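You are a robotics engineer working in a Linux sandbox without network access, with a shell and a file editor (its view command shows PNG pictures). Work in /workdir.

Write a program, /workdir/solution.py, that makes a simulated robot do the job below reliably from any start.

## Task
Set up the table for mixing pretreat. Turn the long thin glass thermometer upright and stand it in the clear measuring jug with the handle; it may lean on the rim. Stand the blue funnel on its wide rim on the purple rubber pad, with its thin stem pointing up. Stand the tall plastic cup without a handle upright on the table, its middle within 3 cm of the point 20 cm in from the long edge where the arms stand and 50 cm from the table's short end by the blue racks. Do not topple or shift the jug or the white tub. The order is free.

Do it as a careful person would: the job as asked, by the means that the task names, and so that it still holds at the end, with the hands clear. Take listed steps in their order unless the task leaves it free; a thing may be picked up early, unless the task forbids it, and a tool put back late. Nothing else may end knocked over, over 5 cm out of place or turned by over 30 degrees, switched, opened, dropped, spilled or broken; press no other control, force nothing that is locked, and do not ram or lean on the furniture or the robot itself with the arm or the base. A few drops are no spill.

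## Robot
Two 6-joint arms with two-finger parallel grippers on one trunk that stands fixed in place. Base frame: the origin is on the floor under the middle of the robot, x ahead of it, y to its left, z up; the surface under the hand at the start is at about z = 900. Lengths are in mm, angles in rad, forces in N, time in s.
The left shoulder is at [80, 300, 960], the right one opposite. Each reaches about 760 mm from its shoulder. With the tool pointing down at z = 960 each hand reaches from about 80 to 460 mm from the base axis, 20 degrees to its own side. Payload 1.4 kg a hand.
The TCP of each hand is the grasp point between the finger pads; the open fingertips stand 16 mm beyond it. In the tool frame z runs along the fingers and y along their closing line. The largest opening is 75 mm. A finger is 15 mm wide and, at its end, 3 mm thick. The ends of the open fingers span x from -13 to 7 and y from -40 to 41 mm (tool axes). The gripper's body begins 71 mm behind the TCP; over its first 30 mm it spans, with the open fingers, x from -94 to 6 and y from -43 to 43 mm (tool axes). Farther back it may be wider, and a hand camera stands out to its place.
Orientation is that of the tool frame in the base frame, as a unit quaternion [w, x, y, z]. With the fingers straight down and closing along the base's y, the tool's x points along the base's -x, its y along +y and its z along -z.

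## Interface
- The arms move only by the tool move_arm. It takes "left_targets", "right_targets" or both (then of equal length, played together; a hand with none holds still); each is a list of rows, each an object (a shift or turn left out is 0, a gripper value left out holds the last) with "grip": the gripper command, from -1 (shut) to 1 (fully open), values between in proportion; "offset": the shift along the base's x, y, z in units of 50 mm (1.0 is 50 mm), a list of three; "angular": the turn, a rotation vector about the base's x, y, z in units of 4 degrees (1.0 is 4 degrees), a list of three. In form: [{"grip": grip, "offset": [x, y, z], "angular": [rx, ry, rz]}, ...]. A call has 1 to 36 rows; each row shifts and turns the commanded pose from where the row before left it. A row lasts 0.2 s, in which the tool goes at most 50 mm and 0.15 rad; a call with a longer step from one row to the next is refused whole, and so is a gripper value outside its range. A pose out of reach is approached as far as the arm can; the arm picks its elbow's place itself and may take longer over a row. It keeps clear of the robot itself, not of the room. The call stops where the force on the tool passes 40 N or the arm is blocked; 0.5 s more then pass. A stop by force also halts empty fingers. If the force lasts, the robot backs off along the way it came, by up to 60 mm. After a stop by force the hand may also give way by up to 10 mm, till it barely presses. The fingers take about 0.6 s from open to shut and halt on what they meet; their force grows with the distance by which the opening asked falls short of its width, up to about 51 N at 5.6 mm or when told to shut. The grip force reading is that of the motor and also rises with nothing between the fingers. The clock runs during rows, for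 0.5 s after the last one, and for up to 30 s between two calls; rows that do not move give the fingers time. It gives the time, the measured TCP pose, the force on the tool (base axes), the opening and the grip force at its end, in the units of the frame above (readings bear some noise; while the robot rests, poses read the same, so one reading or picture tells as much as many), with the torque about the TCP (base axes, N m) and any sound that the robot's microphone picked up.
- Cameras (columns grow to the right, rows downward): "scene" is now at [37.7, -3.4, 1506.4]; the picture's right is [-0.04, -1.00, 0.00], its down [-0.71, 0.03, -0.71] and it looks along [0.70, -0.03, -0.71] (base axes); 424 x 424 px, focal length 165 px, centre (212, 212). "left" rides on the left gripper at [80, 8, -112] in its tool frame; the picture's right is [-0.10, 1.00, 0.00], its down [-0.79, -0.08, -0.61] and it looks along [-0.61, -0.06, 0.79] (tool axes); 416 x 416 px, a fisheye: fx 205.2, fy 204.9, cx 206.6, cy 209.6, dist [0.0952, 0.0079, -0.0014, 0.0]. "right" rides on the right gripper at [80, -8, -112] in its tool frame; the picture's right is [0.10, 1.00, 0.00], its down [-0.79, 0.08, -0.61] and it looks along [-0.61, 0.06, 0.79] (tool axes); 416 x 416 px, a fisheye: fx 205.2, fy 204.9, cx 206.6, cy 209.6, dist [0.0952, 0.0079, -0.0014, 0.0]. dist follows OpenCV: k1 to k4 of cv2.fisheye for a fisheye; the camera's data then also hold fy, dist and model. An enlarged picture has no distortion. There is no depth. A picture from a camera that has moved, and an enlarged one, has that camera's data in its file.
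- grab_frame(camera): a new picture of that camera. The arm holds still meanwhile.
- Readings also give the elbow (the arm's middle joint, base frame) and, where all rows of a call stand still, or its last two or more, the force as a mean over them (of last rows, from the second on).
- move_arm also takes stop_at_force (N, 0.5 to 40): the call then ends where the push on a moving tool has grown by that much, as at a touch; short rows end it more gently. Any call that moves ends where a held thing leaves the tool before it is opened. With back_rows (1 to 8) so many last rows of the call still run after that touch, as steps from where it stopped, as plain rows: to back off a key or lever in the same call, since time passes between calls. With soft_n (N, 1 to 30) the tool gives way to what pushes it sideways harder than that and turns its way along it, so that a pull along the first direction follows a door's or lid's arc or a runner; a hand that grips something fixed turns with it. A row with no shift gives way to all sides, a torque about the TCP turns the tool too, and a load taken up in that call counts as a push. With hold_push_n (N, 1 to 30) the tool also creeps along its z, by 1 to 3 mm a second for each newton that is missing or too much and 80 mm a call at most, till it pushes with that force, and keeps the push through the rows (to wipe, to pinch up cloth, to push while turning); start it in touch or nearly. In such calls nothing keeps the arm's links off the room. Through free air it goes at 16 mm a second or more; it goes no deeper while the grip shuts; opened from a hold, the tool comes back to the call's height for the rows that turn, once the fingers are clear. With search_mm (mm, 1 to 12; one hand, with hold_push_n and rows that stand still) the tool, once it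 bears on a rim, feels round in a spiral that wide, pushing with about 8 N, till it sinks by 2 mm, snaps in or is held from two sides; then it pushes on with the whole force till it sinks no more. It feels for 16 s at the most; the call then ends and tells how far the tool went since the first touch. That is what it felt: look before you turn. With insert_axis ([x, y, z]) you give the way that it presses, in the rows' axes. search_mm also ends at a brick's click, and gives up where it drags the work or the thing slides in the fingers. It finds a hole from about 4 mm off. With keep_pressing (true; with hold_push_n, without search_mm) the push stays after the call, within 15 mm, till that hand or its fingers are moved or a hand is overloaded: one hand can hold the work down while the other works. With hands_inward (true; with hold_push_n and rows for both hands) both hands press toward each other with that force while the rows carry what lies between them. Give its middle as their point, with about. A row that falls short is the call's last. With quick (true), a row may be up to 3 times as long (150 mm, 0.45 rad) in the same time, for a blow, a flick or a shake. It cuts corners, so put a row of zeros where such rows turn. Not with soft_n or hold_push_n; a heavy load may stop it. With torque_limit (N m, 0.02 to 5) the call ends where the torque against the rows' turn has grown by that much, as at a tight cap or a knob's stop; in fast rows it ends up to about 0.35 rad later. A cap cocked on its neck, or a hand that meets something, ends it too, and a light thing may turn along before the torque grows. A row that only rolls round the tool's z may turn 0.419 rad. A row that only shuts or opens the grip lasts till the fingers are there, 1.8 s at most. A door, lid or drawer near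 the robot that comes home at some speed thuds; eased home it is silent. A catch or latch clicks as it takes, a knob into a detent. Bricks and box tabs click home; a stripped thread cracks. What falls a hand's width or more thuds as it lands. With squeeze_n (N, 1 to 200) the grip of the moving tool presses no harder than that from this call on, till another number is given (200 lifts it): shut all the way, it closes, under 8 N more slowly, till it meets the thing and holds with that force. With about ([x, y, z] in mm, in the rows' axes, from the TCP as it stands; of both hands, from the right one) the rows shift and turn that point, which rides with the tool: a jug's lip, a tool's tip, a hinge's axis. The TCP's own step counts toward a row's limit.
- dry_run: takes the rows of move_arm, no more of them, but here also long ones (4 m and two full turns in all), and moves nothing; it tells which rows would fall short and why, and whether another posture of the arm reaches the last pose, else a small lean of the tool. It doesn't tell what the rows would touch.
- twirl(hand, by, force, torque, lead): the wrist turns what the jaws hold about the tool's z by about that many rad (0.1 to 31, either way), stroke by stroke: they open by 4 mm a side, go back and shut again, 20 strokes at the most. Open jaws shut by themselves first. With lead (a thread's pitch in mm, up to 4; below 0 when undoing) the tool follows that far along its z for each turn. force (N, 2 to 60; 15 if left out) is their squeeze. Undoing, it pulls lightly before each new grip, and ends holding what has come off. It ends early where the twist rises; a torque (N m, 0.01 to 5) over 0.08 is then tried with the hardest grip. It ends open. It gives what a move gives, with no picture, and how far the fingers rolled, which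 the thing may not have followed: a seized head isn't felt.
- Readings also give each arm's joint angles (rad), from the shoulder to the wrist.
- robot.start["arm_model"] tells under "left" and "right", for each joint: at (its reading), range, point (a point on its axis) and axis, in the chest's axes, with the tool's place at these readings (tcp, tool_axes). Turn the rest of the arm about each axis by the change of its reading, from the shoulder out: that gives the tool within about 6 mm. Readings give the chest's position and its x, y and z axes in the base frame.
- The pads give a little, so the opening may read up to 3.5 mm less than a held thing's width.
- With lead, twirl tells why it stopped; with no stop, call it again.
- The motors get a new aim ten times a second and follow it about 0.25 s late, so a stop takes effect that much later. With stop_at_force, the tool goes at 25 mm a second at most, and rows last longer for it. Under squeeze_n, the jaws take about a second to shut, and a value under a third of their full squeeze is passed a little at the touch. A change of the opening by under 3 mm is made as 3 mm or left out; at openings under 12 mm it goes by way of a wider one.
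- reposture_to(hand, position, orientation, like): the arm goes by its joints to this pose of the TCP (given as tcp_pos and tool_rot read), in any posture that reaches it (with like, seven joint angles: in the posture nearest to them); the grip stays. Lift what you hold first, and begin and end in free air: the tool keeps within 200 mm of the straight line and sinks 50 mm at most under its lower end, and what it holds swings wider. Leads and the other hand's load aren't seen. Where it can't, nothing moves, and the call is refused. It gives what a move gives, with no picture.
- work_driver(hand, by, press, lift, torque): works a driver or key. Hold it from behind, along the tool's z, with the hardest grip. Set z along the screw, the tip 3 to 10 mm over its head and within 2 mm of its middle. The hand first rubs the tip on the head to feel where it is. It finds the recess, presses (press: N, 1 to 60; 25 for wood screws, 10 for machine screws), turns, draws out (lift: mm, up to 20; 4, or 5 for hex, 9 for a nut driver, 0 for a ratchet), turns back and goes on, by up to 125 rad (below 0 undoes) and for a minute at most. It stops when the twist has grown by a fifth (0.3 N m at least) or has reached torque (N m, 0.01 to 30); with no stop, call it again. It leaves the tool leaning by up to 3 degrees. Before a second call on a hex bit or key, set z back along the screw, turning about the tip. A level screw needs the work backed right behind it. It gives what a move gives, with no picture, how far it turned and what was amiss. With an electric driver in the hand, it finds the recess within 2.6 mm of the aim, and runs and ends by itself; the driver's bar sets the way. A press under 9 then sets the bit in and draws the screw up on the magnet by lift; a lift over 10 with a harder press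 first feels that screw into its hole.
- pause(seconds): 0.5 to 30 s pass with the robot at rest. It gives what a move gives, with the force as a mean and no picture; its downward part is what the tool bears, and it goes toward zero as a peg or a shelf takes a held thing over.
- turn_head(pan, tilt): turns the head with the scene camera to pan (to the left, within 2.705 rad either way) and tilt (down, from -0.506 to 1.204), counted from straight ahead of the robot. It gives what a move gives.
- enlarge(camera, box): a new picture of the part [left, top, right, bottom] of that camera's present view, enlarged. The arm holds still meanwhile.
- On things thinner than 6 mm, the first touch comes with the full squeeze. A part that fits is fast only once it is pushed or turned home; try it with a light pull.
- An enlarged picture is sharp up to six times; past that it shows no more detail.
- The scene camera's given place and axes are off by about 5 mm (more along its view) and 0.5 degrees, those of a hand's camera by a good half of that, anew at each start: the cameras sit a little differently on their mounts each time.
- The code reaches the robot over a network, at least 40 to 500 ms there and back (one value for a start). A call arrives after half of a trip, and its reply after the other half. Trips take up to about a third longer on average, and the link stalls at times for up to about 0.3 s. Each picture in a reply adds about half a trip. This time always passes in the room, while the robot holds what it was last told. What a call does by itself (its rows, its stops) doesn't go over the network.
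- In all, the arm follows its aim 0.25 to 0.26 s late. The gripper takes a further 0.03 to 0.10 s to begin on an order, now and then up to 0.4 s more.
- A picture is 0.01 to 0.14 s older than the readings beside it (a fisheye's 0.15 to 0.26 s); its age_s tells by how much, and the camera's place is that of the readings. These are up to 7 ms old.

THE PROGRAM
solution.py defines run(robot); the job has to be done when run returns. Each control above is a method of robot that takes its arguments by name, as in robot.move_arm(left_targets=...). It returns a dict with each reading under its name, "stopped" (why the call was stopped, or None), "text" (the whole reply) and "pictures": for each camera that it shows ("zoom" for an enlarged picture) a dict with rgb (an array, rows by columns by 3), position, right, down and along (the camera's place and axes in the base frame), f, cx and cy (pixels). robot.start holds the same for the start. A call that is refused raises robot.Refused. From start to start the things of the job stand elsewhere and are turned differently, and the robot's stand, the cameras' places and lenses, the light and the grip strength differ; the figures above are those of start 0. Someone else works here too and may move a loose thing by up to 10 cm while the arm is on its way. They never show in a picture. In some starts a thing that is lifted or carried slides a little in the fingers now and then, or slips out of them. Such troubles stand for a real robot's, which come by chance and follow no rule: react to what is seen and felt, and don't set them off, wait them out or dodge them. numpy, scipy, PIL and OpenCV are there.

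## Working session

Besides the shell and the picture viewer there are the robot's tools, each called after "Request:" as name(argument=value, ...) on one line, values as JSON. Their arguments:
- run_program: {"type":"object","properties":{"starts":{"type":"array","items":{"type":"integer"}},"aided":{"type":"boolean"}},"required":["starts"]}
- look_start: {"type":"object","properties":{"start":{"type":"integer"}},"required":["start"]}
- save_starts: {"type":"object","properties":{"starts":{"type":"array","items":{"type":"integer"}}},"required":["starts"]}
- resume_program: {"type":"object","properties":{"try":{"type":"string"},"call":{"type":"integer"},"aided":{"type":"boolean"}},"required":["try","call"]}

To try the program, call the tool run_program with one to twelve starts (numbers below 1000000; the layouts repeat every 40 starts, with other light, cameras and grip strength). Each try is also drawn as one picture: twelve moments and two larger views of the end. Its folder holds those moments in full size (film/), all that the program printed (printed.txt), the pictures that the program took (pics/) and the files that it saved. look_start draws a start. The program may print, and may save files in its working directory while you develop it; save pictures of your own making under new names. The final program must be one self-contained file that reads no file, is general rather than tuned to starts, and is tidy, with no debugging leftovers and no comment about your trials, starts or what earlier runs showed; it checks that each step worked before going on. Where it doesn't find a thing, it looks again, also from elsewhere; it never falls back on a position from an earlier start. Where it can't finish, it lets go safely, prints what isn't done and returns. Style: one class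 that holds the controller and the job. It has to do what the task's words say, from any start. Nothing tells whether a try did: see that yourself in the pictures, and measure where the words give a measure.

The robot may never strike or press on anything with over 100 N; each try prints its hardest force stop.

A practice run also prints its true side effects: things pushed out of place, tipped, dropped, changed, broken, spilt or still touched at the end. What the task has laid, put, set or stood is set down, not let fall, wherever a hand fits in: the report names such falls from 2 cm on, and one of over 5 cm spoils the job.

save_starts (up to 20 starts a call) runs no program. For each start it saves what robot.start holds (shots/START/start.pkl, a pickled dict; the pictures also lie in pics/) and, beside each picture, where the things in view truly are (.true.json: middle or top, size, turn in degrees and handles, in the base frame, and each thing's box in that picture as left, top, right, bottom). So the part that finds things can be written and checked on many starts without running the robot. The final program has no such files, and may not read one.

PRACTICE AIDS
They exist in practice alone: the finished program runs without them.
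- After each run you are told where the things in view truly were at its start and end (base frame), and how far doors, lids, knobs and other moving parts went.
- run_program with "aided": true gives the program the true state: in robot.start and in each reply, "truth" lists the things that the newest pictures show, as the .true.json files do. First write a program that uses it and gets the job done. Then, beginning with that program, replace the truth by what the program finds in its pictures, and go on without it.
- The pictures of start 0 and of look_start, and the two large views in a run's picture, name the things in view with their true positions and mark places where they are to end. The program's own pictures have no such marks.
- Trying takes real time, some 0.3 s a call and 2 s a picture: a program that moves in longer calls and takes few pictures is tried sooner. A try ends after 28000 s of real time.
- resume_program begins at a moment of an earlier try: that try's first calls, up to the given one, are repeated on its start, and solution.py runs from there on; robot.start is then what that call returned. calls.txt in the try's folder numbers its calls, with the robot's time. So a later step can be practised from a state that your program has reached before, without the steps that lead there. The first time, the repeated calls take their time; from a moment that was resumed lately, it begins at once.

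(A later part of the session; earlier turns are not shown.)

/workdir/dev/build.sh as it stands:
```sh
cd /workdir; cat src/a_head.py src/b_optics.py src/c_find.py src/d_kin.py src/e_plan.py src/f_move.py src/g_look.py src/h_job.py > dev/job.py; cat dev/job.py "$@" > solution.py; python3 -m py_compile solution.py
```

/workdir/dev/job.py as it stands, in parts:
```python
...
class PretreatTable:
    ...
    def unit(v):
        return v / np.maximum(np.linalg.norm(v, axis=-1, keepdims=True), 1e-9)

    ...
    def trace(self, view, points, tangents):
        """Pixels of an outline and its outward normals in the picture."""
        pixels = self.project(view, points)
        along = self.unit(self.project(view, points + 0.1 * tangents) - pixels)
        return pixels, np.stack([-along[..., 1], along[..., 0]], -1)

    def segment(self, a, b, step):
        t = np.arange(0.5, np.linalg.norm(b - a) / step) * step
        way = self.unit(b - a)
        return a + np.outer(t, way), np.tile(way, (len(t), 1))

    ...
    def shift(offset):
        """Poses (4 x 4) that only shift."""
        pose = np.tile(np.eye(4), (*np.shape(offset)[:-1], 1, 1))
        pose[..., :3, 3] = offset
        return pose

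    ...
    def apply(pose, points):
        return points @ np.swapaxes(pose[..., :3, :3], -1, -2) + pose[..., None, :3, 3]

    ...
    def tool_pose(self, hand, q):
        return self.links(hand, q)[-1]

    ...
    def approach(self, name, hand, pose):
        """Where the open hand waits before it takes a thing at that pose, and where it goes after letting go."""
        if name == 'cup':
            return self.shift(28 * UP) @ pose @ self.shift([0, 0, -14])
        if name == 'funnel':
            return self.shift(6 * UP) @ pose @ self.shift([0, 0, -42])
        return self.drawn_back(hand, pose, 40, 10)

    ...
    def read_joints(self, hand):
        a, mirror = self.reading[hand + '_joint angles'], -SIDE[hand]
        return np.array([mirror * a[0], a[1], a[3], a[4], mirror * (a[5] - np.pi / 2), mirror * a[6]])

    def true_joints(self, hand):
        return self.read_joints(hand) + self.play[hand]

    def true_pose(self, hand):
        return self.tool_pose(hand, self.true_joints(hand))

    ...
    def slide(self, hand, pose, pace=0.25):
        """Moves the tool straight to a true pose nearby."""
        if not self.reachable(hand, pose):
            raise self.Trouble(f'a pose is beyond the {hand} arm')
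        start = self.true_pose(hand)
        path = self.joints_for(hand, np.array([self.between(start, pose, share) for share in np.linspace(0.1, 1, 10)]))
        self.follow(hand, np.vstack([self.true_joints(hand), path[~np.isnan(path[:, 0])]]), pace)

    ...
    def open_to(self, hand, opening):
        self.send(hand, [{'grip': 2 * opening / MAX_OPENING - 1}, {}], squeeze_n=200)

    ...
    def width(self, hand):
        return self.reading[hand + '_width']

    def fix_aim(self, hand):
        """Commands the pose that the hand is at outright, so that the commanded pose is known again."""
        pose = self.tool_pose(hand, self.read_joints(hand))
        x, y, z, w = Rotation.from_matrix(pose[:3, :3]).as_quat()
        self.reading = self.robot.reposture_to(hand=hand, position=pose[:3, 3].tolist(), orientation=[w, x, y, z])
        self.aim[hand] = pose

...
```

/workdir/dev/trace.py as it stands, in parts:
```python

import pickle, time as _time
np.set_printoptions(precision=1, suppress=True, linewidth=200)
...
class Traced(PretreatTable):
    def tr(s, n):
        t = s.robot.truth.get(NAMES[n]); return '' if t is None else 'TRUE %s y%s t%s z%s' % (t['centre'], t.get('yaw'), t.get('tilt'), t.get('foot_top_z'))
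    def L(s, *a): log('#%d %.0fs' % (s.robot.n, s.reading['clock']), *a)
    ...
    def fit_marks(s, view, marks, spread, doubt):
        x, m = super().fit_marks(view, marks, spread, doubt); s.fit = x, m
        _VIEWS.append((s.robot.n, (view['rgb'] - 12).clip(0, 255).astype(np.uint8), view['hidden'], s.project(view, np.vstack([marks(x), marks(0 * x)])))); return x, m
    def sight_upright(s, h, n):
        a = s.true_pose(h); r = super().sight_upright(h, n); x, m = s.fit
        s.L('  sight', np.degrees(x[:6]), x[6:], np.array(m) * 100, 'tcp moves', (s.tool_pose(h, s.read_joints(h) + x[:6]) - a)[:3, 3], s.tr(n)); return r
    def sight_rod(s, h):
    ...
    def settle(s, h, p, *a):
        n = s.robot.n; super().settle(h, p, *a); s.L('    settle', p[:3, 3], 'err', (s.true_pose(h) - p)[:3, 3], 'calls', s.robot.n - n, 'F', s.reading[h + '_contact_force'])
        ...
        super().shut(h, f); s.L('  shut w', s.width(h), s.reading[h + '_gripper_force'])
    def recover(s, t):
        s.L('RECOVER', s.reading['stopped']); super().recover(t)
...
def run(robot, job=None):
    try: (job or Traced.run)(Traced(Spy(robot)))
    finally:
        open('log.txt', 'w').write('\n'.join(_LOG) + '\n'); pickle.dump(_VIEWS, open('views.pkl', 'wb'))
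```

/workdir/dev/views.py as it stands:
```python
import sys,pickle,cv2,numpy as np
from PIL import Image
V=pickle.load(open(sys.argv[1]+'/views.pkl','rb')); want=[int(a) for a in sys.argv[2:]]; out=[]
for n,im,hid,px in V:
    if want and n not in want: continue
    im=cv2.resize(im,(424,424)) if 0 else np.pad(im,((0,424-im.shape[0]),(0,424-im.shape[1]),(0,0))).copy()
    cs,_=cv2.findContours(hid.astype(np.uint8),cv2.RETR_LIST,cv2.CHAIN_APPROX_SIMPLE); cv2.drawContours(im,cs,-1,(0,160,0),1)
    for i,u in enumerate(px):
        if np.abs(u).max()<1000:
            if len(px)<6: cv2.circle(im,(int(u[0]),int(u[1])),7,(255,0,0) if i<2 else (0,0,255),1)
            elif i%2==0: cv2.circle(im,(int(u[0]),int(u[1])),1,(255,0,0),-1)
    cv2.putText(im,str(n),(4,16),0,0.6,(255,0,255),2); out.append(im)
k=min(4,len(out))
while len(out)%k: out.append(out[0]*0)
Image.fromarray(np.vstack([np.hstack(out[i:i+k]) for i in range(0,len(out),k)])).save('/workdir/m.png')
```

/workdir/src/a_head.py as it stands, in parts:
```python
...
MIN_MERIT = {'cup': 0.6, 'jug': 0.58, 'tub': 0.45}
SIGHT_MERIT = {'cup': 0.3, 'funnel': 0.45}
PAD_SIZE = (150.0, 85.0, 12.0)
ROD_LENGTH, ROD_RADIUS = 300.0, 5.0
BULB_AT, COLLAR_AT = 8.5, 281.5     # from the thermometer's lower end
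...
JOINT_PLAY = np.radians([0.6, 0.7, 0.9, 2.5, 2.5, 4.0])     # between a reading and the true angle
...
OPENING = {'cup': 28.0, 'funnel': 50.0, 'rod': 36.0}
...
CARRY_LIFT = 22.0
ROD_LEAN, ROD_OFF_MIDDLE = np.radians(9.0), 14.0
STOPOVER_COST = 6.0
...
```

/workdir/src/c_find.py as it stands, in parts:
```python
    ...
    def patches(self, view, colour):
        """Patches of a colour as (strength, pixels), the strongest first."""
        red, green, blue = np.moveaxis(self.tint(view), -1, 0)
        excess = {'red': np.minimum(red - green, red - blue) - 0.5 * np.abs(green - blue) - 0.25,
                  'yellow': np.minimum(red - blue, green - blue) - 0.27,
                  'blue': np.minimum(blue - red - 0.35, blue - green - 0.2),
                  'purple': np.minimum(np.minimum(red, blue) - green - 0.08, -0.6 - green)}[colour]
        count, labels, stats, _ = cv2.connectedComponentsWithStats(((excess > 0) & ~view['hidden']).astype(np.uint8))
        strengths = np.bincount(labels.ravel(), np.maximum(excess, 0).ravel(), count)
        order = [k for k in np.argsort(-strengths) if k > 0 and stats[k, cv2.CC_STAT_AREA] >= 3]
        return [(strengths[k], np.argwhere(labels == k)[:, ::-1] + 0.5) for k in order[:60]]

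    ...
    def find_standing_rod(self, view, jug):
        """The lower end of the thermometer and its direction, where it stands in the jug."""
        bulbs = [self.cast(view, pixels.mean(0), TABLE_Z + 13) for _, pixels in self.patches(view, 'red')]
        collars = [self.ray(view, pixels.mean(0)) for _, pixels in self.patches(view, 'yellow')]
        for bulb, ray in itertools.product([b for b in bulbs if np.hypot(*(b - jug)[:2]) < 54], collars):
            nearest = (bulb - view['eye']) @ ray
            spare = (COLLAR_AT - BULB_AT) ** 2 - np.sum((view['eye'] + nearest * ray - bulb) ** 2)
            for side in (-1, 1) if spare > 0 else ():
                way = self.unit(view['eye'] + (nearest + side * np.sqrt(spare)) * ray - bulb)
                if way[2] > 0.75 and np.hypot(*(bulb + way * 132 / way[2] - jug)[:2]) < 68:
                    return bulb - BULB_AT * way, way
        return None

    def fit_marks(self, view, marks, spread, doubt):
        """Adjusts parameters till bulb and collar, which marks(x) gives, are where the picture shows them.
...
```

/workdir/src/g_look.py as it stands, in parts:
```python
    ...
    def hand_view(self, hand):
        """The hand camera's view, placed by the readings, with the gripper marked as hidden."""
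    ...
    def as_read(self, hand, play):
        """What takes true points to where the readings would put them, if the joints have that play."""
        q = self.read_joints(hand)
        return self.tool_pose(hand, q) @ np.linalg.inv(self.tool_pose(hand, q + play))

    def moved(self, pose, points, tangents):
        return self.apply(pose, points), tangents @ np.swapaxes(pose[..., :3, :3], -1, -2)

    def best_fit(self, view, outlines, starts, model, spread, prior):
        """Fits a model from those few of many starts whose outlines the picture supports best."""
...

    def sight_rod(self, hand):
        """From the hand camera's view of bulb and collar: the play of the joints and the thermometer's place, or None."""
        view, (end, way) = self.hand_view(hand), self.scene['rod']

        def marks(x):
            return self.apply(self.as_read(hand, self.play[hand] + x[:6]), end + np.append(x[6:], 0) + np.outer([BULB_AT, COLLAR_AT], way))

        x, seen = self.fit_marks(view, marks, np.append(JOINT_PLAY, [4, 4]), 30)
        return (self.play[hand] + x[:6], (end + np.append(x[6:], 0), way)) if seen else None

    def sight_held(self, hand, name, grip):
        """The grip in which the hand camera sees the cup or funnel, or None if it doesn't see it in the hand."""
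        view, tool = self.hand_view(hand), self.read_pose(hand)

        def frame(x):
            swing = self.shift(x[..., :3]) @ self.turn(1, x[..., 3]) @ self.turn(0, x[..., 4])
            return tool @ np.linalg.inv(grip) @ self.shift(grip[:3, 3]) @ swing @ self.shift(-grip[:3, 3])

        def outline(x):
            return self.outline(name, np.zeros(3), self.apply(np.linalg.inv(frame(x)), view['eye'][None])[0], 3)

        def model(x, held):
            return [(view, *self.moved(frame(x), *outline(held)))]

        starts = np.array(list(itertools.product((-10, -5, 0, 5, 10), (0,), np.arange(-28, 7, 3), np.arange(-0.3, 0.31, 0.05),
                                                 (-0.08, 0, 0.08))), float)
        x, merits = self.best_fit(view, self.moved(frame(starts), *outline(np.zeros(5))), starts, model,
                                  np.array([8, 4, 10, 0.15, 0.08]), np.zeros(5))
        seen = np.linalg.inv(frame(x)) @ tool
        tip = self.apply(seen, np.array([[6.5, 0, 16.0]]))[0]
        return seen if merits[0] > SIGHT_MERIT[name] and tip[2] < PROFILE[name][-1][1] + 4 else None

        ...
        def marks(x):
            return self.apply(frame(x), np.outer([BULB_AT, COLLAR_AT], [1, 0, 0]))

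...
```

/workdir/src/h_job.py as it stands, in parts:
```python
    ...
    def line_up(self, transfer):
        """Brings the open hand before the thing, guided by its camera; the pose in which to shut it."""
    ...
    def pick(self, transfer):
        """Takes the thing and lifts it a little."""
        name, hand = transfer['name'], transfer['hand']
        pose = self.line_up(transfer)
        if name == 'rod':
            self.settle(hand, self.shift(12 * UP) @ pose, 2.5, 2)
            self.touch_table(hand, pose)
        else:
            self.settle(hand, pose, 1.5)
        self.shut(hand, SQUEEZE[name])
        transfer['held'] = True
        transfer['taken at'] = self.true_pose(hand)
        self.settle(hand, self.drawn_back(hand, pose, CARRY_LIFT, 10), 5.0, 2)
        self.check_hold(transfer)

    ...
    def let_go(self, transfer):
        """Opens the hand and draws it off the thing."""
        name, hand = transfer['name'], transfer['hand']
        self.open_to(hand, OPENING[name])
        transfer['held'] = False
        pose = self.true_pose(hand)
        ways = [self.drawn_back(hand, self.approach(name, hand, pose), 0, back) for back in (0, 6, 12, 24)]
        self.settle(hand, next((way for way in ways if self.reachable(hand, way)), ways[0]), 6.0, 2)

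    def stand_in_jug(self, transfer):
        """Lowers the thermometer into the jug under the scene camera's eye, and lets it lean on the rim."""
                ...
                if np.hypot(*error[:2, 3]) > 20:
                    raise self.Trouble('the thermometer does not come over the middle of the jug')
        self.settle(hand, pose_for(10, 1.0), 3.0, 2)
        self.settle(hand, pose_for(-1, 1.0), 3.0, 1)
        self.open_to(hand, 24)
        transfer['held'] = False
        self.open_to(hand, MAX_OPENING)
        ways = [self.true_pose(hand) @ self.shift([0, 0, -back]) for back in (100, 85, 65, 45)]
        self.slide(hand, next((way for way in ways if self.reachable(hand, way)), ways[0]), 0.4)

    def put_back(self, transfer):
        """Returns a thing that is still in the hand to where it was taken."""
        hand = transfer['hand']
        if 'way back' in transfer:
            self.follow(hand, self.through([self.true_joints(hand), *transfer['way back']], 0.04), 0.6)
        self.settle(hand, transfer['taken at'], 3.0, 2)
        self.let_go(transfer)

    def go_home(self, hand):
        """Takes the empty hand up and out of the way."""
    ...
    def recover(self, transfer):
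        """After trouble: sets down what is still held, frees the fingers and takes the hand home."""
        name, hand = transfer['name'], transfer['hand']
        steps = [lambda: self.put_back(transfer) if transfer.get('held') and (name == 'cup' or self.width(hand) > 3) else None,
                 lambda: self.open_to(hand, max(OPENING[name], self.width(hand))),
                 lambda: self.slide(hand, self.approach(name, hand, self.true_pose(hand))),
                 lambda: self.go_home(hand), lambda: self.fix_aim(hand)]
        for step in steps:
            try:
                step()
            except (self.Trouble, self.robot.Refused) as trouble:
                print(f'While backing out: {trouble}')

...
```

View /workdir/m.png

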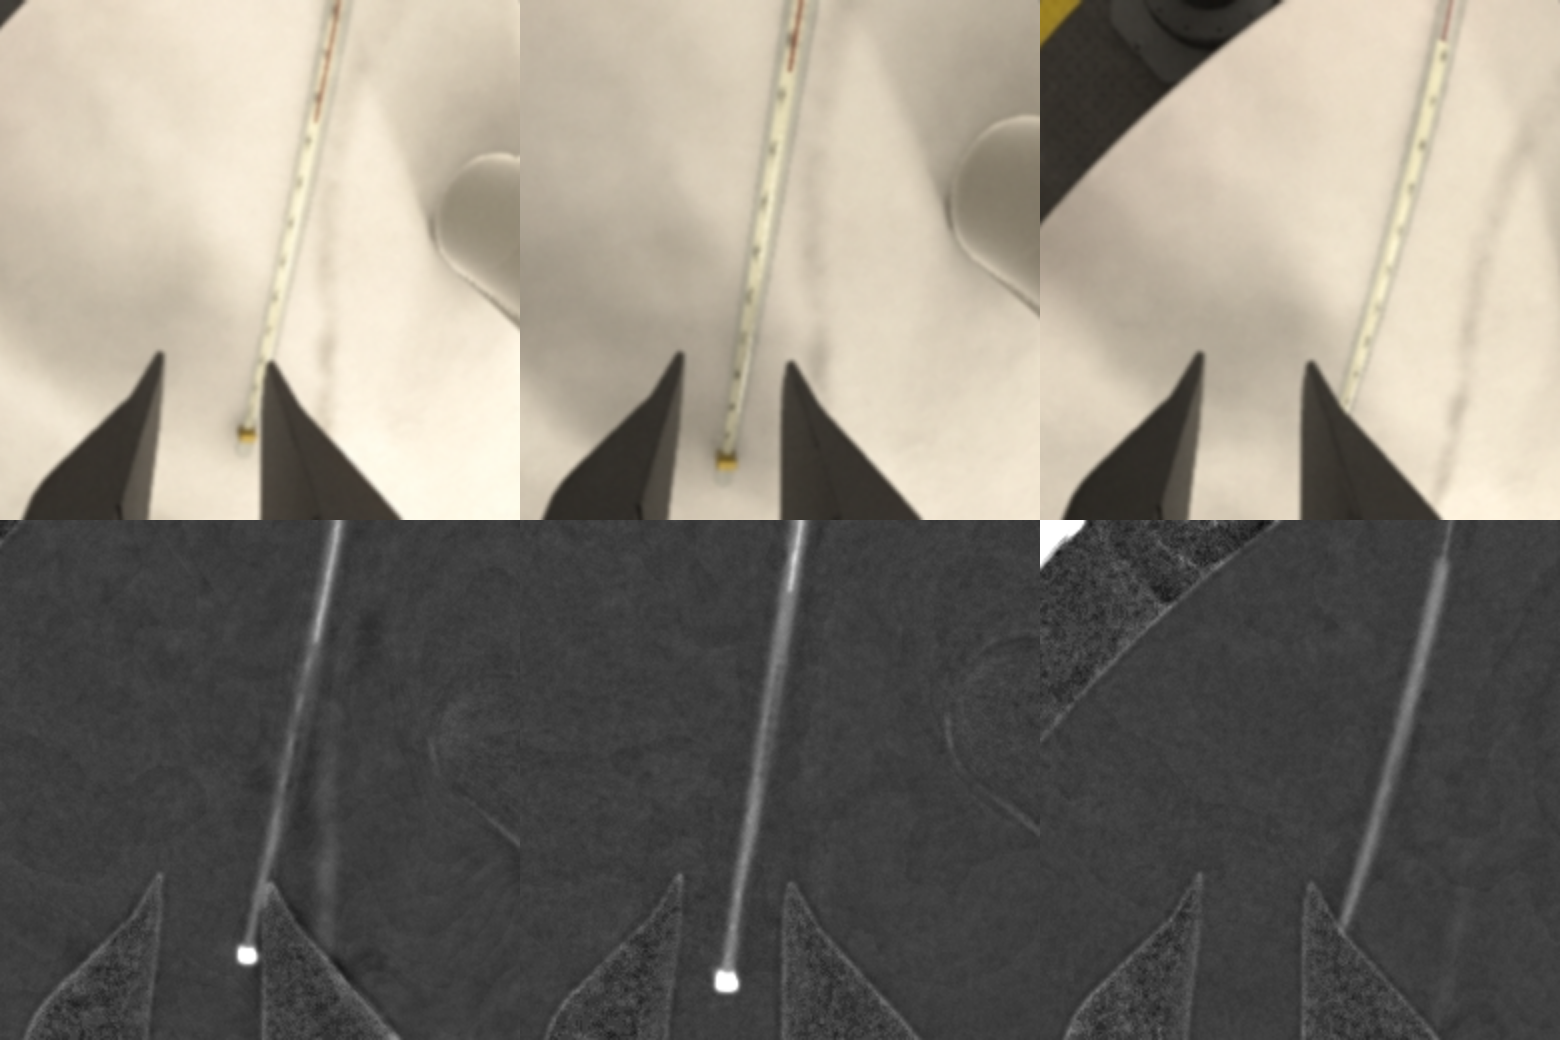

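```bash
cd /workdir && python3 - <<'E'
import re
def sub(p,a,b):
    s=open(p).read(); assert s.count(a)==1,(p,a,s.count(a)); open(p,'w').write(s.replace(a,b))
sub('src/a_head.py',"ROD_LEAN, ROD_OFF_MIDDLE = np.radians(9.0), 14.0","ROD_LEAN, ROD_OFF_MIDDLE = np.radians(8.0), 28.0")
sub('src/a_head.py',"SIGHT_MERIT = {'cup': 0.3, 'funnel': 0.45}","SIGHT_MERIT = {'cup': 0.3, 'funnel': 0.45, 'rod': 0.45}")
sub('src/c_find.py',"""        excess = {'red': np.minimum(red - green, red - blue) - 0.5 * np.abs(green - blue) - 0.25,
""","""        redness = np.minimum(red - green, red - blue) - 0.5 * np.abs(green - blue)
        excess = {'red': redness - 0.25, 'pale red': redness - 0.09,
""")
sub('src/c_find.py',"for _, pixels in self.patches(view, 'red')]\n        collars","for _, pixels in self.patches(view, 'pale red')]\n        collars")
s=open('src/g_look.py').read()
a=s.index("    def sight_rod(self"); b=s.index("    def sight_held")
s=s[:a]+'''    def sight_rod(self, hand):
        """From the hand camera's view of bulb, collar and shaft: the play of the joints and the thermometer's place, or None."""
        view, (end, way) = self.hand_view(hand), self.scene['rod']
        prior, spread = np.append(self.play[hand], [0, 0]), np.append(JOINT_PLAY, [4, 4])
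        axis, tangents = self.segment(end + 25 * way, end + 270 * way, 5)
        across = ROD_RADIUS * self.unit(np.cross(way, view['eye'] - end))
        shaft = np.vstack([axis + across, axis - across]), np.vstack([tangents, tangents])

        def placed(x):
            return self.as_read(hand, x[..., :6]) @ self.shift(x[..., 6:] @ np.eye(2, 3))

        change, seen = self.fit_marks(view, lambda x: self.apply(placed(prior + x), end + np.outer([BULB_AT, COLLAR_AT], way)), spread, 30)
        prior += change
        wide = np.arange(-2, 2.1, 0.4) if seen else np.arange(-7, 7.1, 0.4)
        starts = prior + np.pad(np.radians(list(itertools.product(wide[::5], wide, np.arange(-6, 6.1, 1)))), ((0, 0), (3, 2)))
        x, merits = self.best_fit(view, self.moved(placed(starts), *shaft), starts, lambda x, _: [(view, *self.moved(placed(x), *shaft))],
                                  spread, prior)
        if merits[0] < SIGHT_MERIT['rod']:
            x = prior
        return (x[:6], (end + np.append(x[6:], 0), way)) if seen or merits[0] > SIGHT_MERIT['rod'] else None

'''+s[b:]
open('src/g_look.py','w').write(s)
sub('src/h_job.py',"""        steps = [lambda: self.put_back(transfer) if transfer.get('held') and (name == 'cup' or self.width(hand) > 3) else None,
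                 lambda: self.open_to(hand, max(OPENING[name], self.width(hand))),
                 lambda: self.slide(hand, self.approach(name, hand, self.true_pose(hand))),
                 lambda: self.go_home(hand), lambda: self.fix_aim(hand)]
        for step in steps:
            try:
                step()
""","""        if transfer.get('held') and (name == 'cup' or self.width(hand) > 3):
            steps = [lambda: self.put_back(transfer)]
        else:
            steps = []
        steps += [lambda: self.let_go(transfer) if transfer.get('near') else None, lambda: self.go_home(hand), lambda: self.fix_aim(hand)]
        for step in steps:
            try:
                step()
""")
sub('src/h_job.py',"""        pose = self.line_up(transfer)
""","""        pose = self.line_up(transfer)
        transfer['near'] = True
""")
sub('src/h_job.py',"""ways[0]), 6.0, 2)
""","""ways[0]), 6.0, 2)
        transfer['near'] = False
""")
sub('src/h_job.py',"""ways[0]), 0.4)
""","""ways[0]), 0.4)
        transfer['near'] = False
""")
sub('src/h_job.py',"""        self.settle(hand, transfer['taken at'], 3.0, 2)
        self.let_go(transfer)
""","""        self.settle(hand, transfer['taken at'], 3.0, 2)
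""")
sub('dev/trace.py',"""x, m = s.fit
        s.L('  sight', np.degrees(x[:6] + s.play[h]), x[6:], m, 'tcp moves', (s.tool_pose(h, s.true_joints(h) + x[:6]) - a)[:3, 3], s.tr('rod')); return r""","""x, m = s.fit
        s.L('  sight', np.degrees(x[:6]), x[6:], s.seen, np.array(m) * 100, 'tcp moves', (s.tool_pose(h, s.read_joints(h) + x[:6]) - a)[:3, 3], s.tr('rod')); return r""")
sub('dev/trace.py',"""spread, doubt); s.fit = x, m
        _VIEWS""","""spread, doubt); s.fit = x, m; s.seen = m
        if view['dist'] is None: _VIEWS""")
sub('dev/trace.py',"""    def recover(s, t):""","""    def hand_view(s, h):
        v = super().hand_view(h); _STATES.append((s.robot.n, h, dict(v, rgb=v['rgb'].astype(np.float16)), copy.deepcopy({k: getattr(s, k) for k in ('scene', 'play', 'corner', 'inward')}), {k: x for k, x in s.reading.items() if k != 'pictures'})); return v
    def recover(s, t):""")
sub('dev/trace.py',"import pickle, time as _time","import pickle, copy, time as _time\n_STATES = []")
sub('dev/trace.py',"pickle.dump(_VIEWS, open('views.pkl', 'wb'))","pickle.dump(_VIEWS, open('views.pkl', 'wb')); pickle.dump(_STATES, open('states.pkl', 'wb'))")
E
sh dev/build.sh dev/trace.py; df -h /workdir | tail -1
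```

```text
/dev/vda        252G  1.8G   80G   3% /
```

Request:
run_program(starts=[1,3,4,5], aided=true)

```text
start 1: the program crashed; ended at 185 s after 102 calls; force stops 0; side effects: none; picture: runs/015_start1/film.png
truly, at the start (base frame, mm): lab thermometer middle [433.0, -57.0, 905.0], turned -91.0 degrees; measuring jug middle [575.0, -323.0, 972.0], turned -55.0 degrees; funnel middle [743.0, 10.0, 962.0], turned 103.0 degrees; rubber pad middle [491.0, 287.0, 906.0], turned -82.0 degrees; plastic cup middle [678.0, 287.0, 970.0], turned 92.0 degrees; white table far end top [780.0, -120.0, 900.0], turned 0.0 degrees; white ink tub middle [951.0, 19.0, 954.0], turned 156.0 degrees
truly, at the end (base frame, mm): lab thermometer middle [433.0, -57.0, 905.0], turned -91.0 degrees; measuring jug middle [575.0, -323.0, 972.0], turned -55.0 degrees; funnel middle [475.0, 295.0, 974.0], turned 129.0 degrees; rubber pad middle [491.0, 287.0, 906.0], turned -82.0 degrees; plastic cup middle [601.0, -103.0, 970.0], turned 50.0 degrees; white table far end top [780.0, -120.0, 900.0], turned 0.0 degrees; white ink tub middle [951.0, 19.0, 954.0], turned 156.0 degrees
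Moving the funnel: the left arm stopped: stopped in row 4 (left hand): the arm was blocked; the commanded pose is now the measured one
Traceback (most recent call last):
  File "solution.py", line 1398, in run
    try: (job or Traced.run)(Traced(Spy(robot)))
         ~~~~~~~~~~~~~~~~~~~^^^^^^^^^^^^^^^^^^^^
  File "solution.py", line 1334, in run
    self.make(transfer)
    ~~~~~~~~~^^^^^^^^^^
  File "solution.py", line 1367, in make
    g = t['grip']; s.L('MAKE', t['name'], t['hand'], 'cost %.1f tilt %.0f' % (t['cost'], np.degrees(np.arcsin(-g[2, 2]))), g[:3, 3], 'to', np.hstack(t['place'])); super().make(t)
                                                                                                                                                                   ~~~~~~~~~~~~^^^
  File "solution.py", line 1313, in make
    self.pick(transfer)
    ~~~~~~~~~^^^^^^^^^^
  File "solution.py", line 1187, in pick
    pose = self.line_up(transfer)
  File "solution.py", line 1158, in line_up
    sight = self.sight_rod(hand) if name == 'rod' else self.sight_upright(hand, name)
            ~~~~~~~~~~~~~~^^^^^^
  File "solution.py", line 1378, in sight_rod
    a = s.true_pose(h); r = super().sight_rod(h); x, m = s.fit
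                            ~~~~~~~~~~~~~~~~~^^^
  File "solution.py", line 1044, in sight_rod
    change, seen = self.fit_marks(view, lambda x: self.apply(placed(prior + x), end + np.outer([BULB_AT, COLLAR_AT], way)), spread, 30)
    ^^^^^^^^^^^^
TypeError: cannot unpack non-iterable NoneType object

start 3: the program crashed; ended at 66 s after 34 calls; force stops 0; side effects: none; picture: runs/015_start3/film.png
truly, at the start (base frame, mm): lab thermometer middle [425.0, 23.0, 905.0], turned 78.0 degrees; measuring jug middle [374.0, -219.0, 972.0], turned 7.0 degrees; funnel middle [583.0, 103.0, 962.0], turned 93.0 degrees; rubber pad middle [425.0, 329.0, 906.0], turned -111.0 degrees; plastic cup middle [669.0, 311.0, 970.0], turned -103.0 degrees; white table far end top [680.0, 80.0, 900.0], turned 0.0 degrees; white ink tub middle [803.0, 178.0, 954.0], turned 50.0 degrees; sleeve hoop middle [427.0, -504.0, 989.0], turned -16.0 degrees; sleeve hoop middle [443.0, -510.0, 974.0], turned 0.0 degrees; bar clamp middle [322.0, -704.0, 791.0], turned 0.0 degrees; sleeve platen middle [473.0, -709.0, 941.0], turned 0.0 degrees; clamp jaw middle [259.0, -704.0, 774.0], slid to 0.5 (shut 0.0, open -105.0)
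truly, at the end (base frame, mm): lab thermometer middle [425.0, 23.0, 905.0], turned 78.0 degrees; measuring jug middle [374.0, -219.0, 972.0], turned 7.0 degrees; funnel middle [407.0, 334.0, 974.0], turned 118.0 degrees; rubber pad middle [425.0, 329.0, 906.0], turned -111.0 degrees; plastic cup middle [669.0, 311.0, 970.0], turned -103.0 degrees; white table far end top [680.0, 80.0, 900.0], turned 0.0 degrees; white ink tub middle [803.0, 178.0, 954.0], turned 50.0 degrees; bar clamp middle [322.0, -704.0, 791.0], turned 0.0 degrees; lid middle [803.0, 178.0, 1006.0], turned 50.0 degrees; sleeve hoop middle [427.0, -504.0, 989.0], turned -16.0 degrees; sleeve hoop middle [443.0, -510.0, 974.0], turned 0.0 degrees
truly, parts that move: clamp jaw slides from 0 (shut) to -105 (open) mm: 0.5 at the start, 0.5 to 0.5 on the way, 0.5 at the end
Traceback (most recent call last):
  File "solution.py", line 1398, in run
    try: (job or Traced.run)(Traced(Spy(robot)))
         ~~~~~~~~~~~~~~~~~~~^^^^^^^^^^^^^^^^^^^^
  File "solution.py", line 1334, in run
    self.make(transfer)
    ~~~~~~~~~^^^^^^^^^^
  File "solution.py", line 1367, in make
    g = t['grip']; s.L('MAKE', t['name'], t['hand'], 'cost %.1f tilt %.0f' % (t['cost'], np.degrees(np.arcsin(-g[2, 2]))), g[:3, 3], 'to', np.hstack(t['place'])); super().make(t)
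                                                                                                                                                                   ~~~~~~~~~~~~^^^
  File "solution.py", line 1313, in make
    self.pick(transfer)
    ~~~~~~~~~^^^^^^^^^^
  File "solution.py", line 1187, in pick
    pose = self.line_up(transfer)
  File "solution.py", line 1158, in line_up
    sight = self.sight_rod(hand) if name == 'rod' else self.sight_upright(hand, name)
            ~~~~~~~~~~~~~~^^^^^^
  File "solution.py", line 1378, in sight_rod
    a = s.true_pose(h); r = super().sight_rod(h); x, m = s.fit
                            ~~~~~~~~~~~~~~~~~^^^
  File "solution.py", line 1044, in sight_rod
    change, seen = self.fit_marks(view, lambda x: self.apply(placed(prior + x), end + np.outer([BULB_AT, COLLAR_AT], way)), spread, 30)
    ^^^^^^^^^^^^
TypeError: cannot unpack non-iterable NoneType object

start 4: the program crashed; ended at 68 s after 37 calls; force stops 0; side effects: none; picture: runs/015_start4/film.png
truly, at the start (base frame, mm): lab thermometer middle [401.0, 24.0, 905.0], turned -41.0 degrees; measuring jug middle [418.0, -301.0, 972.0], turned 174.0 degrees; funnel middle [724.0, 66.0, 962.0], turned -31.0 degrees; rubber pad middle [550.0, 225.0, 906.0], turned -104.0 degrees; plastic cup middle [717.0, 353.0, 970.0], turned -21.0 degrees; white table far end top [680.0, -20.0, 900.0], turned 0.0 degrees; white ink tub middle [800.0, 221.0, 954.0], turned 170.0 degrees; sleeve hoop middle [427.0, -604.0, 989.0], turned -16.0 degrees; sleeve hoop middle [443.0, -610.0, 974.0], turned 0.0 degrees; bar clamp middle [322.0, -804.0, 791.0], turned 0.0 degrees; sleeve platen middle [473.0, -809.0, 941.0], turned 0.0 degrees
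truly, at the end (base frame, mm): lab thermometer middle [401.0, 24.0, 905.0], turned -41.0 degrees; measuring jug middle [418.0, -301.0, 972.0], turned 174.0 degrees; funnel middle [555.0, 219.0, 974.0], turned -21.0 degrees; rubber pad middle [550.0, 225.0, 906.0], turned -104.0 degrees; plastic cup middle [717.0, 353.0, 970.0], turned -21.0 degrees; white table far end top [680.0, -20.0, 900.0], turned 0.0 degrees; white ink tub middle [800.0, 221.0, 954.0], turned 170.0 degrees
Traceback (most recent call last):
  File "solution.py", line 1398, in run
    try: (job or Traced.run)(Traced(Spy(robot)))
         ~~~~~~~~~~~~~~~~~~~^^^^^^^^^^^^^^^^^^^^
  File "solution.py", line 1334, in run
    self.make(transfer)
    ~~~~~~~~~^^^^^^^^^^
  File "solution.py", line 1367, in make
    g = t['grip']; s.L('MAKE', t['name'], t['hand'], 'cost %.1f tilt %.0f' % (t['cost'], np.degrees(np.arcsin(-g[2, 2]))), g[:3, 3], 'to', np.hstack(t['place'])); super().make(t)
                                                                                                                                                                   ~~~~~~~~~~~~^^^
  File "solution.py", line 1313, in make
    self.pick(transfer)
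    ~~~~~~~~~^^^^^^^^^^
  File "solution.py", line 1187, in pick
    pose = self.line_up(transfer)
  File "solution.py", line 1158, in line_up
    sight = self.sight_rod(hand) if name == 'rod' else self.sight_upright(hand, name)
            ~~~~~~~~~~~~~~^^^^^^
  File "solution.py", line 1378, in sight_rod
    a = s.true_pose(h); r = super().sight_rod(h); x, m = s.fit
                            ~~~~~~~~~~~~~~~~~^^^
  File "solution.py", line 1044, in sight_rod
    change, seen = self.fit_marks(view, lambda x: self.apply(placed(prior + x), end + np.outer([BULB_AT, COLLAR_AT], way)), spread, 30)
    ^^^^^^^^^^^^
TypeError: cannot unpack non-iterable NoneType object

start 5: the program crashed; ended at 174 s after 89 calls; force stops 0; side effects: none; picture: runs/015_start5/film.png
truly, at the start (base frame, mm): lab thermometer middle [418.0, -108.0, 905.0], turned 126.0 degrees; measuring jug middle [482.0, -472.0, 972.0], turned -61.0 degrees; funnel middle [616.0, -36.0, 962.0], turned 59.0 degrees; rubber pad middle [471.0, 150.0, 906.0], turned -93.0 degrees; plastic cup middle [651.0, 136.0, 970.0], turned -76.0 degrees; white table far end top [730.0, -270.0, 900.0], turned 0.0 degrees; white ink tub middle [823.0, 131.0, 954.0], turned -24.0 degrees
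truly, at the end (base frame, mm): lab thermometer middle [418.0, -108.0, 905.0], turned 126.0 degrees; measuring jug middle [482.0, -472.0, 972.0], turned -61.0 degrees; funnel middle [473.0, 158.0, 974.0], turned 69.0 degrees; rubber pad middle [471.0, 150.0, 906.0], turned -93.0 degrees; plastic cup middle [651.0, 136.0, 970.0], turned -76.0 degrees; white table far end top [730.0, -270.0, 900.0], turned 0.0 degrees; white ink tub middle [823.0, 131.0, 954.0], turned -24.0 degrees
Moving the cup: the cup is not in the hand
Moving the cup: the cup is not in the hand
Traceback (most recent call last):
  File "solution.py", line 1398, in run
    try: (job or Traced.run)(Traced(Spy(robot)))
         ~~~~~~~~~~~~~~~~~~~^^^^^^^^^^^^^^^^^^^^
  File "solution.py", line 1334, in run
    self.make(transfer)
    ~~~~~~~~~^^^^^^^^^^
  File "solution.py", line 1367, in make
    g = t['grip']; s.L('MAKE', t['name'], t['hand'], 'cost %.1f tilt %.0f' % (t['cost'], np.degrees(np.arcsin(-g[2, 2]))), g[:3, 3], 'to', np.hstack(t['place'])); super().make(t)
                                                                                                                                                                   ~~~~~~~~~~~~^^^
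  File "solution.py", line 1313, in make
    self.pick(transfer)
    ~~~~~~~~~^^^^^^^^^^
  File "solution.py", line 1187, in pick
    pose = self.line_up(transfer)
  File "solution.py", line 1158, in line_up
    sight = self.sight_rod(hand) if name == 'rod' else self.sight_upright(hand, name)
            ~~~~~~~~~~~~~~^^^^^^
  File "solution.py", line 1378, in sight_rod
    a = s.true_pose(h); r = super().sight_rod(h); x, m = s.fit
                            ~~~~~~~~~~~~~~~~~^^^
  File "solution.py", line 1044, in sight_rod
    change, seen = self.fit_marks(view, lambda x: self.apply(placed(prior + x), end + np.outer([BULB_AT, COLLAR_AT], way)), spread, 30)
    ^^^^^^^^^^^^
TypeError: cannot unpack non-iterable NoneType object
```

```bash
cd /workdir && python3 - <<'E'
p='dev/trace.py'; s=open(p).read()
s=s.replace("marks(0 * x)])))); return x, m","marks(0 * x)]))))\n        return x, m"); open(p,'w').write(s)
E
cat > dev/sub.py <<'E'
def sub(p,a,b):
    p='/workdir/'+p; s=open(p).read(); assert s.count(a)==1,(p,a,s.count(a)); open(p,'w').write(s.replace(a,b))
def method(p,name,new):
    p='/workdir/'+p; s=open(p).read(); import re
    m=re.search(r'^(    @staticmethod\n)?    def %s\(.*?(?=^    def |^    @|^    # ---|^def |\Z)'%name,s,re.S|re.M); assert m,name
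    open(p,'w').write(s[:m.start()]+(new.strip('\n')+'\n\n' if new else '')+s[m.end():])
E
sh dev/build.sh dev/trace.py; cut -c1-190 runs/015_start1/log.txt; cut -c1-190 runs/015_start5/log.txt; python3 dev/views.py runs/015_start5
```

```text
#11 17s SURVEY {'pad': [483, 289, 912, -14, 99, 0], 'rod': [428, 93, 905, -1, -100, 0], 'funnel': [740, 0, 900], 'cup': [674, 290, 900], 'jug': [561, -313, 900], 'tub': [948, 20, 900]} []
#11 17s MAKE cup left cost 0.8 tilt 26 [ -0.1 -47.1 138.2] to [592.6 -98.2 900. ]
#14 28s   sight [-0.2  0.1  0.2  0.7 -1.5  0.6] [1.9 0.8] [74.7 52.9 71.6] tcp moves [-1.5  3.4 -4.8] TRUE [678.0, 287.0, 970.0] y92.0 t0 z[900.0, 1040.0]
#15 31s     settle [ 655.5  246.  1072.3] err [-1.7  0.9 -0.6] calls 1 F [-8.3, 0.6, -4.0]
#16 31s   sight [-0.2  0.1 -0.1  1.3 -1.6  0.3] [-1.5  1.2] [71.8 38.1 54. ] tcp moves [-1.1 -0.5 -0.3] TRUE [678.0, 287.0, 970.0] y92.0 t0 z[900.0, 1040.0]
#20 36s     settle [ 666.5  245.5 1038.2] err [ 0.3 -0.3  0.7] calls 4 F [-1.9, 0.5, -2.8]
#21 39s   shut w 3.6 26.4
#23 41s     settle [ 656.5  246.4 1060.2] err [-2.1 -0.4 -1. ] calls 2 F [4.2, -0.8, -0.7]
#24 41s   held [-9.6  1.3  4.4] [-12.5   1.9] [53.] True w 3.6 TRUE [668.0, 289.0, 989.0] y87.0 t2 z[916.0, 1061.0]
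#26 46s   held [1.3 1.2 8.1] [-12.9   1.4] [40.1] True w 3.6 TRUE [590.0, -96.0, 991.0] y53.0 t2 z[919.0, 1063.0]
#27 48s     settle [ 556.  -130.3 1038.6] err [-0.5  1.6  2. ] calls 1 F [0.6, -0.3, 1.8]
#30 51s     settle [ 556.  -130.3 1029.1] err [ 1.4 -1.4 10.1] calls 3 F [-9.8, 7.8, -1.7]
#32 55s     settle [ 544.6 -120.1 1063.9] err [ 1.5 -0.1 -3.2] calls 1 F [1.8, -1.5, -1.4]
#36 62s SURVEY {'pad': [483, 289, 912, -14, 99, 0], 'jug': [561, -313, 900], 'tub': [948, 20, 900], 'rod': [428, 93, 905, -1, -100, 0], 'funnel': [740, 0, 900], 'cup': [597, -104, 900]} ['cu
#36 62s MAKE funnel left cost 1.5 tilt 8 [ -2.    0.  108.3] to [482.8 288.9 912. ]
#39 73s   sight [-0.4  0.2  0.2  0.7 -1.2  0.8] [ 3.9 -0.5] [91.   0.  75.5] tcp moves [-0.8 -2.5 -0.5] TRUE [743.0, 10.0, 962.0] y103.0 t0 z[900.0, 1025.0]
#41 76s     settle [ 704.1   18.  1020.1] err [ 0.1 -0.2  1.4] calls 2 F [-0.8, -0.8, 0.1]
#42 76s   sight [-0.5  0.2  0.2  0.7 -0.7  1. ] [-1.2  1.3] [83.2  0.  63.9] tcp moves [-0.9 -2.4 -0.1] TRUE [743.0, 10.0, 962.0] y103.0 t0 z[900.0, 1025.0]
#47 83s     settle [ 740.6    1.8 1008.3] err [-0.6  1.6 -0.1] calls 5 F [4.1, -1.3, -1.9]
#48 86s   shut w 14.9 19.5
#50 89s     settle [ 731.5    5.8 1030.3] err [ 0.7  0.1 -3.2] calls 2 F [-0.7, 0.0, -2.6]
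#51 89s   held [-1.   1.1 -5.6] [-1.5 -0.4] [87.] True w 14.9 TRUE [736.0, 15.0, 973.0] y104.0 t1 z[909.0, 1037.0]
#53 94s   held [ -0.2  -0.4 -13.4] [-1.1  4.9] [44.9] False w 14.1 TRUE [511.0, 290.0, 994.0] y125.0 t41 z[888.0, 1099.0]
#56 98s     settle [ 480.8  288.9 1028.3] err [ 3.9 -3.1 17.2] calls 3 F [-2.6, -2.3, 4.3]
PRINT Moving the funnel: the left arm stopped: stopped in row 4 (left hand): the arm was blocked; the commanded pose is now the measured one
#59 105s RECOVER stopped in row 4 (left hand): the arm was blocked; the commanded pose is now the measured one
#63 113s     settle [ 739.3    3.2 1015.7] err [ 2.7 -0.2 11.6] calls 3 F [5.5, -0.8, 4.0]
#66 118s     settle [ 697.9   17.1 1010.4] err [0.5 2.8 3.8] calls 2 F [7.7, -3.8, 1.5]
#71 126s SURVEY {'pad': [483, 289, 912, -14, 99, 0], 'jug': [561, -313, 900], 'tub': [948, 20, 900], 'rod': [428, 93, 905, -1, -100, 0], 'funnel': [747, 7, 900], 'cup': [597, -104, 900]} ['c
#71 126s MAKE funnel left cost 1.7 tilt 4 [ -2.    0.  112.1] to [482.8 289.3 912. ]
#74 136s   sight [-0.4  0.2  0.2  0.5 -0.8  0.6] [ 0.4 -0.6] [89.7  0.  75.5] tcp moves [0.4 0.7 0. ] TRUE [750.0, 17.0, 962.0] y100.0 t0 z[900.0, 1025.0]
#76 140s     settle [ 707.4   25.1 1021.1] err [0.6 0.1 1.1] calls 2 F [-8.3, 3.4, 0.5]
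#77 140s   sight [-0.4  0.2  0.2  0.6 -0.9  0.8] [ 0.6 -0. ] [83.4  0.  59.7] tcp moves [-0.   0.   1.3] TRUE [750.0, 17.0, 962.0] y100.0 t0 z[900.0, 1025.0]
#82 147s     settle [ 745.9    7.4 1012.1] err [-0.5 -2.   6.6] calls 5 F [2.1, -0.3, -0.5]
#83 151s   shut w 14.7 17.8
#85 154s     settle [ 736.8   11.3 1034.1] err [-1.7  0.7 -1.8] calls 2 F [7.4, -2.6, -0.4]
#86 154s   held [-2.   1.5 -9.5] [-6.1 -0.7] [83.6] True w 14.7 TRUE [738.0, 21.0, 969.0] y101.0 t1 z[906.0, 1032.0]
#88 159s   held [-3.   1.2 -9.4] [-5.8 -0.4] [87.3] True w 14.5 TRUE [467.0, 296.0, 980.0] y128.0 t1 z[917.0, 1043.0]
#89 161s     settle [ 484.7  288.  1041.1] err [-1.  -1.3 -1.6] calls 1 F [-4.6, -0.1, -1.6]
#92 164s     settle [ 484.7  288.  1031.6] err [1.3 0.4 5.7] calls 3 F [-4.6, -0.6, 2.4]
#94 167s     settle [ 443.5  288.4 1039.7] err [-1.1  1.1  2.6] calls 1 F [2.3, 0.7, 1.7]
#98 172s SURVEY {'pad': [483, 289, 912, -13, 99, 0], 'jug': [561, -313, 900], 'tub': [948, 20, 900], 'rod': [428, 93, 905, -1, -100, 0], 'funnel': [477, 291, 912], 'cup': [597, -104, 900]} [
#98 172s MAKE rod right cost 0.9 tilt 90 [230.    0.   11.5] to [ 561.  -313.1  900.     0.     0.     1. ]
#11 19s SURVEY {'pad': [469, 150, 912, 6, 100, 0], 'rod': [505, -231, 905, -59, 81, 0], 'funnel': [611, -46, 900], 'cup': [652, 135, 900], 'jug': [473, -461, 900], 'tub': [825, 130, 900]} []
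#11 19s MAKE funnel left cost 0.7 tilt 32 [ -1.7   0.  107.1] to [469.  149.7 912. ]
#14 32s   sight [ 0.2  0.4  0.2 -0.6  0.7 -0.2] [-2.6 -0.5] [88.9  6.3 80.9] tcp moves [ 1.8 -1.1 -2.7] TRUE [616.0, -36.0, 962.0] y59.0 t0 z[900.0, 1025.0]
#15 35s     settle [ 576.   -27.9 1035.3] err [ 0.   1.6 -0.3] calls 1 F [-9.3, 6.4, -4.0]
#16 35s   sight [ 0.4  0.4  0.2 -0.7  1.  -0.1] [-0.4 -0.4] [88.4  3.6 80.6] tcp moves [ 0.6  0.3 -0.3] TRUE [616.0, -36.0, 962.0] y59.0 t0 z[900.0, 1025.0]
#20 41s     settle [ 606.5  -46.2 1007.1] err [-0.3 -0.3  0.4] calls 4 F [10.8, -6.6, 3.3]
#21 45s   shut w 16.6 16.1
#23 48s     settle [ 598.   -40.8 1029.1] err [-0.1 -0.4  1.3] calls 2 F [8.9, -5.2, 1.6]
#24 48s   held [-2.6 -1.9  4.7] [-1.7 -0.1] [88.7] True w 16.6 TRUE [606.0, -34.0, 990.0] y59.0 t0 z[927.0, 1052.0]
#26 52s   held [-2.6 -2.1  5. ] [-1.1 -0.1] [90.1] True w 16.6 TRUE [463.0, 161.0, 1000.0] y69.0 t1 z[937.0, 1064.0]
#27 54s     settle [ 470.5  151.4 1022. ] err [-1.6 -1.3 -0.8] calls 1 F [0.8, -0.8, 2.2]
#28 55s     settle [ 470.5  151.4 1012.5] err [-1.  -0.9  1.2] calls 1 F [1.7, -1.9, 3.1]
#30 59s     settle [ 436.4  162.1 1041.8] err [ 0.4 -1.3  0.1] calls 1 F [2.3, -1.0, 0.9]
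#34 65s SURVEY {'pad': [469, 150, 912, 6, 100, 0], 'jug': [473, -461, 900], 'tub': [825, 130, 900], 'rod': [505, -231, 905, -59, 81, 0], 'funnel': [470, 149, 912], 'cup': [652, 135, 900]} ['
#34 65s MAKE cup right cost 10.3 tilt 12 [  0.   47.6 143.3] to [ 559.8 -251.   900. ]
#37 77s   sight [ 0.  -0.2 -0.2  0.5 -0.6 -1.3] [0.5 0. ] [66.6 12.7 18.7] tcp moves [-1.6  0.2  1.7] TRUE [651.0, 136.0, 970.0] y-76.0 t0 z[900.0, 1040.0]
#39 82s     settle [ 607.   155.8 1074.2] err [ 0.3  0.3 -1.8] calls 2 F [-1.9, -2.5, 0.4]
#40 82s   sight [-0.1 -0.3 -0.1  3.8 -0.4  0.1] [-1.1 -2.3] [32.4 14.  25.9] tcp moves [ -4.4  -4.3 -12.3] TRUE [651.0, 136.0, 970.0] y-76.0 t0 z[900.0, 1040.0]
#42 85s     settle [ 605.8  153.4 1074.2] err [ 0.3 -0.1 -2. ] calls 2 F [6.3, 4.2, -0.1]
#43 85s   sight [-0.  -0.4 -0.2  4.3 -0.6  0.4] [-1.5 -2.8] [39.7 13.  24.6] tcp moves [-1.6  0.2  0.2] TRUE [651.0, 136.0, 970.0] y-76.0 t0 z[900.0, 1040.0]
#48 93s     settle [ 613.4  161.  1043.3] err [-1.2  0.1 -4.8] calls 5 F [9.2, 6.8, 2.0]
#49 96s   shut w 0.0 42.4
#51 99s     settle [ 605.7  154.6 1065.3] err [-1.3 -0.   1. ] calls 2 F [13.3, 10.4, 2.8]
#52 99s   held [  6.6   3.5 -28.2] [-8.8 -7.2] [50.2] False w 0.0 TRUE [651.0, 136.0, 970.0] y-76.0 t0 z[900.0, 1040.0]
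PRINT Moving the cup: the cup is not in the hand
#52 99s RECOVER None
#54 104s     settle [ 596.   143.3 1096.2] err [ 1.1  0.9 -4.9] calls 1 F [12.0, 9.7, 3.3]
#59 114s SURVEY {'pad': [469, 150, 912, 6, 100, 0], 'jug': [473, -461, 900], 'tub': [825, 130, 900], 'rod': [505, -231, 905, -59, 81, 0], 'funnel': [470, 149, 912], 'cup': [652, 135, 900]} [
#59 114s MAKE cup right cost 10.5 tilt 12 [  0.  -47.6 143.3] to [ 559.8 -251.   900. ]
#62 125s   sight [ 0.1 -0.1 -0.1 -0.1 -0.  -1.2] [ 2.4 -0.9] [69.8 12.3 69.5] tcp moves [ 6.   3.4 13.3] TRUE [651.0, 136.0, 970.0] y-76.0 t0 z[900.0, 1040.0]
#64 130s     settle [ 657.8   84.9 1074.2] err [-1.   0.5  0.4] calls 2 F [-7.8, -6.0, -3.0]
#65 130s   sight [ 0.2  0.2  0.1  1.7 -0.2 -0.9] [-3.1 -1.5] [41.5 14.2 18.6] tcp moves [ -3.   -0.3 -12. ] TRUE [651.0, 136.0, 970.0] y-76.0 t0 z[900.0, 1040.0]
#68 134s     settle [ 654.7   83.4 1074.2] err [ 0.   0.6 -1.3] calls 3 F [-5.6, -4.6, -3.6]
#69 134s   sight [ 0.3  0.2  0.2  1.9 -0.6 -1.3] [-1.3  0. ] [43.2 12.4 23.7] tcp moves [-0.9  1.1 -2.1] TRUE [651.0, 136.0, 970.0] y-76.0 t0 z[900.0, 1040.0]
#74 142s     settle [ 666.2   88.4 1043.3] err [-0.5  0.  -7.5] calls 5 F [0.8, -1.2, -2.3]
#75 145s   shut w 0.0 0.0
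#78 148s     settle [ 657.8   83.  1065.3] err [ 0.5 -0.4  2. ] calls 3 F [-7.6, -4.9, -3.9]
#79 148s   held [  2.    4.3 -20.6] [-13.1  -5.5] [49.] False w 0.0 TRUE [651.0, 136.0, 970.0] y-76.0 t0 z[900.0, 1040.0]
PRINT Moving the cup: the cup is not in the hand
#79 148s RECOVER None
#81 152s     settle [ 644.9   78.3 1099. ] err [ 2.  -1.7 -1. ] calls 1 F [13.5, 8.7, 4.4]
#86 161s SURVEY {'pad': [469, 150, 912, 6, 100, 0], 'jug': [473, -461, 900], 'tub': [825, 130, 900], 'rod': [505, -231, 905, -59, 81, 0], 'funnel': [470, 149, 912], 'cup': [652, 135, 900]} [
#86 161s MAKE rod right cost 0.4 tilt 90 [205.    0.   11.5] to [ 472.6 -460.9  900.     0.     0.     1. ]
```

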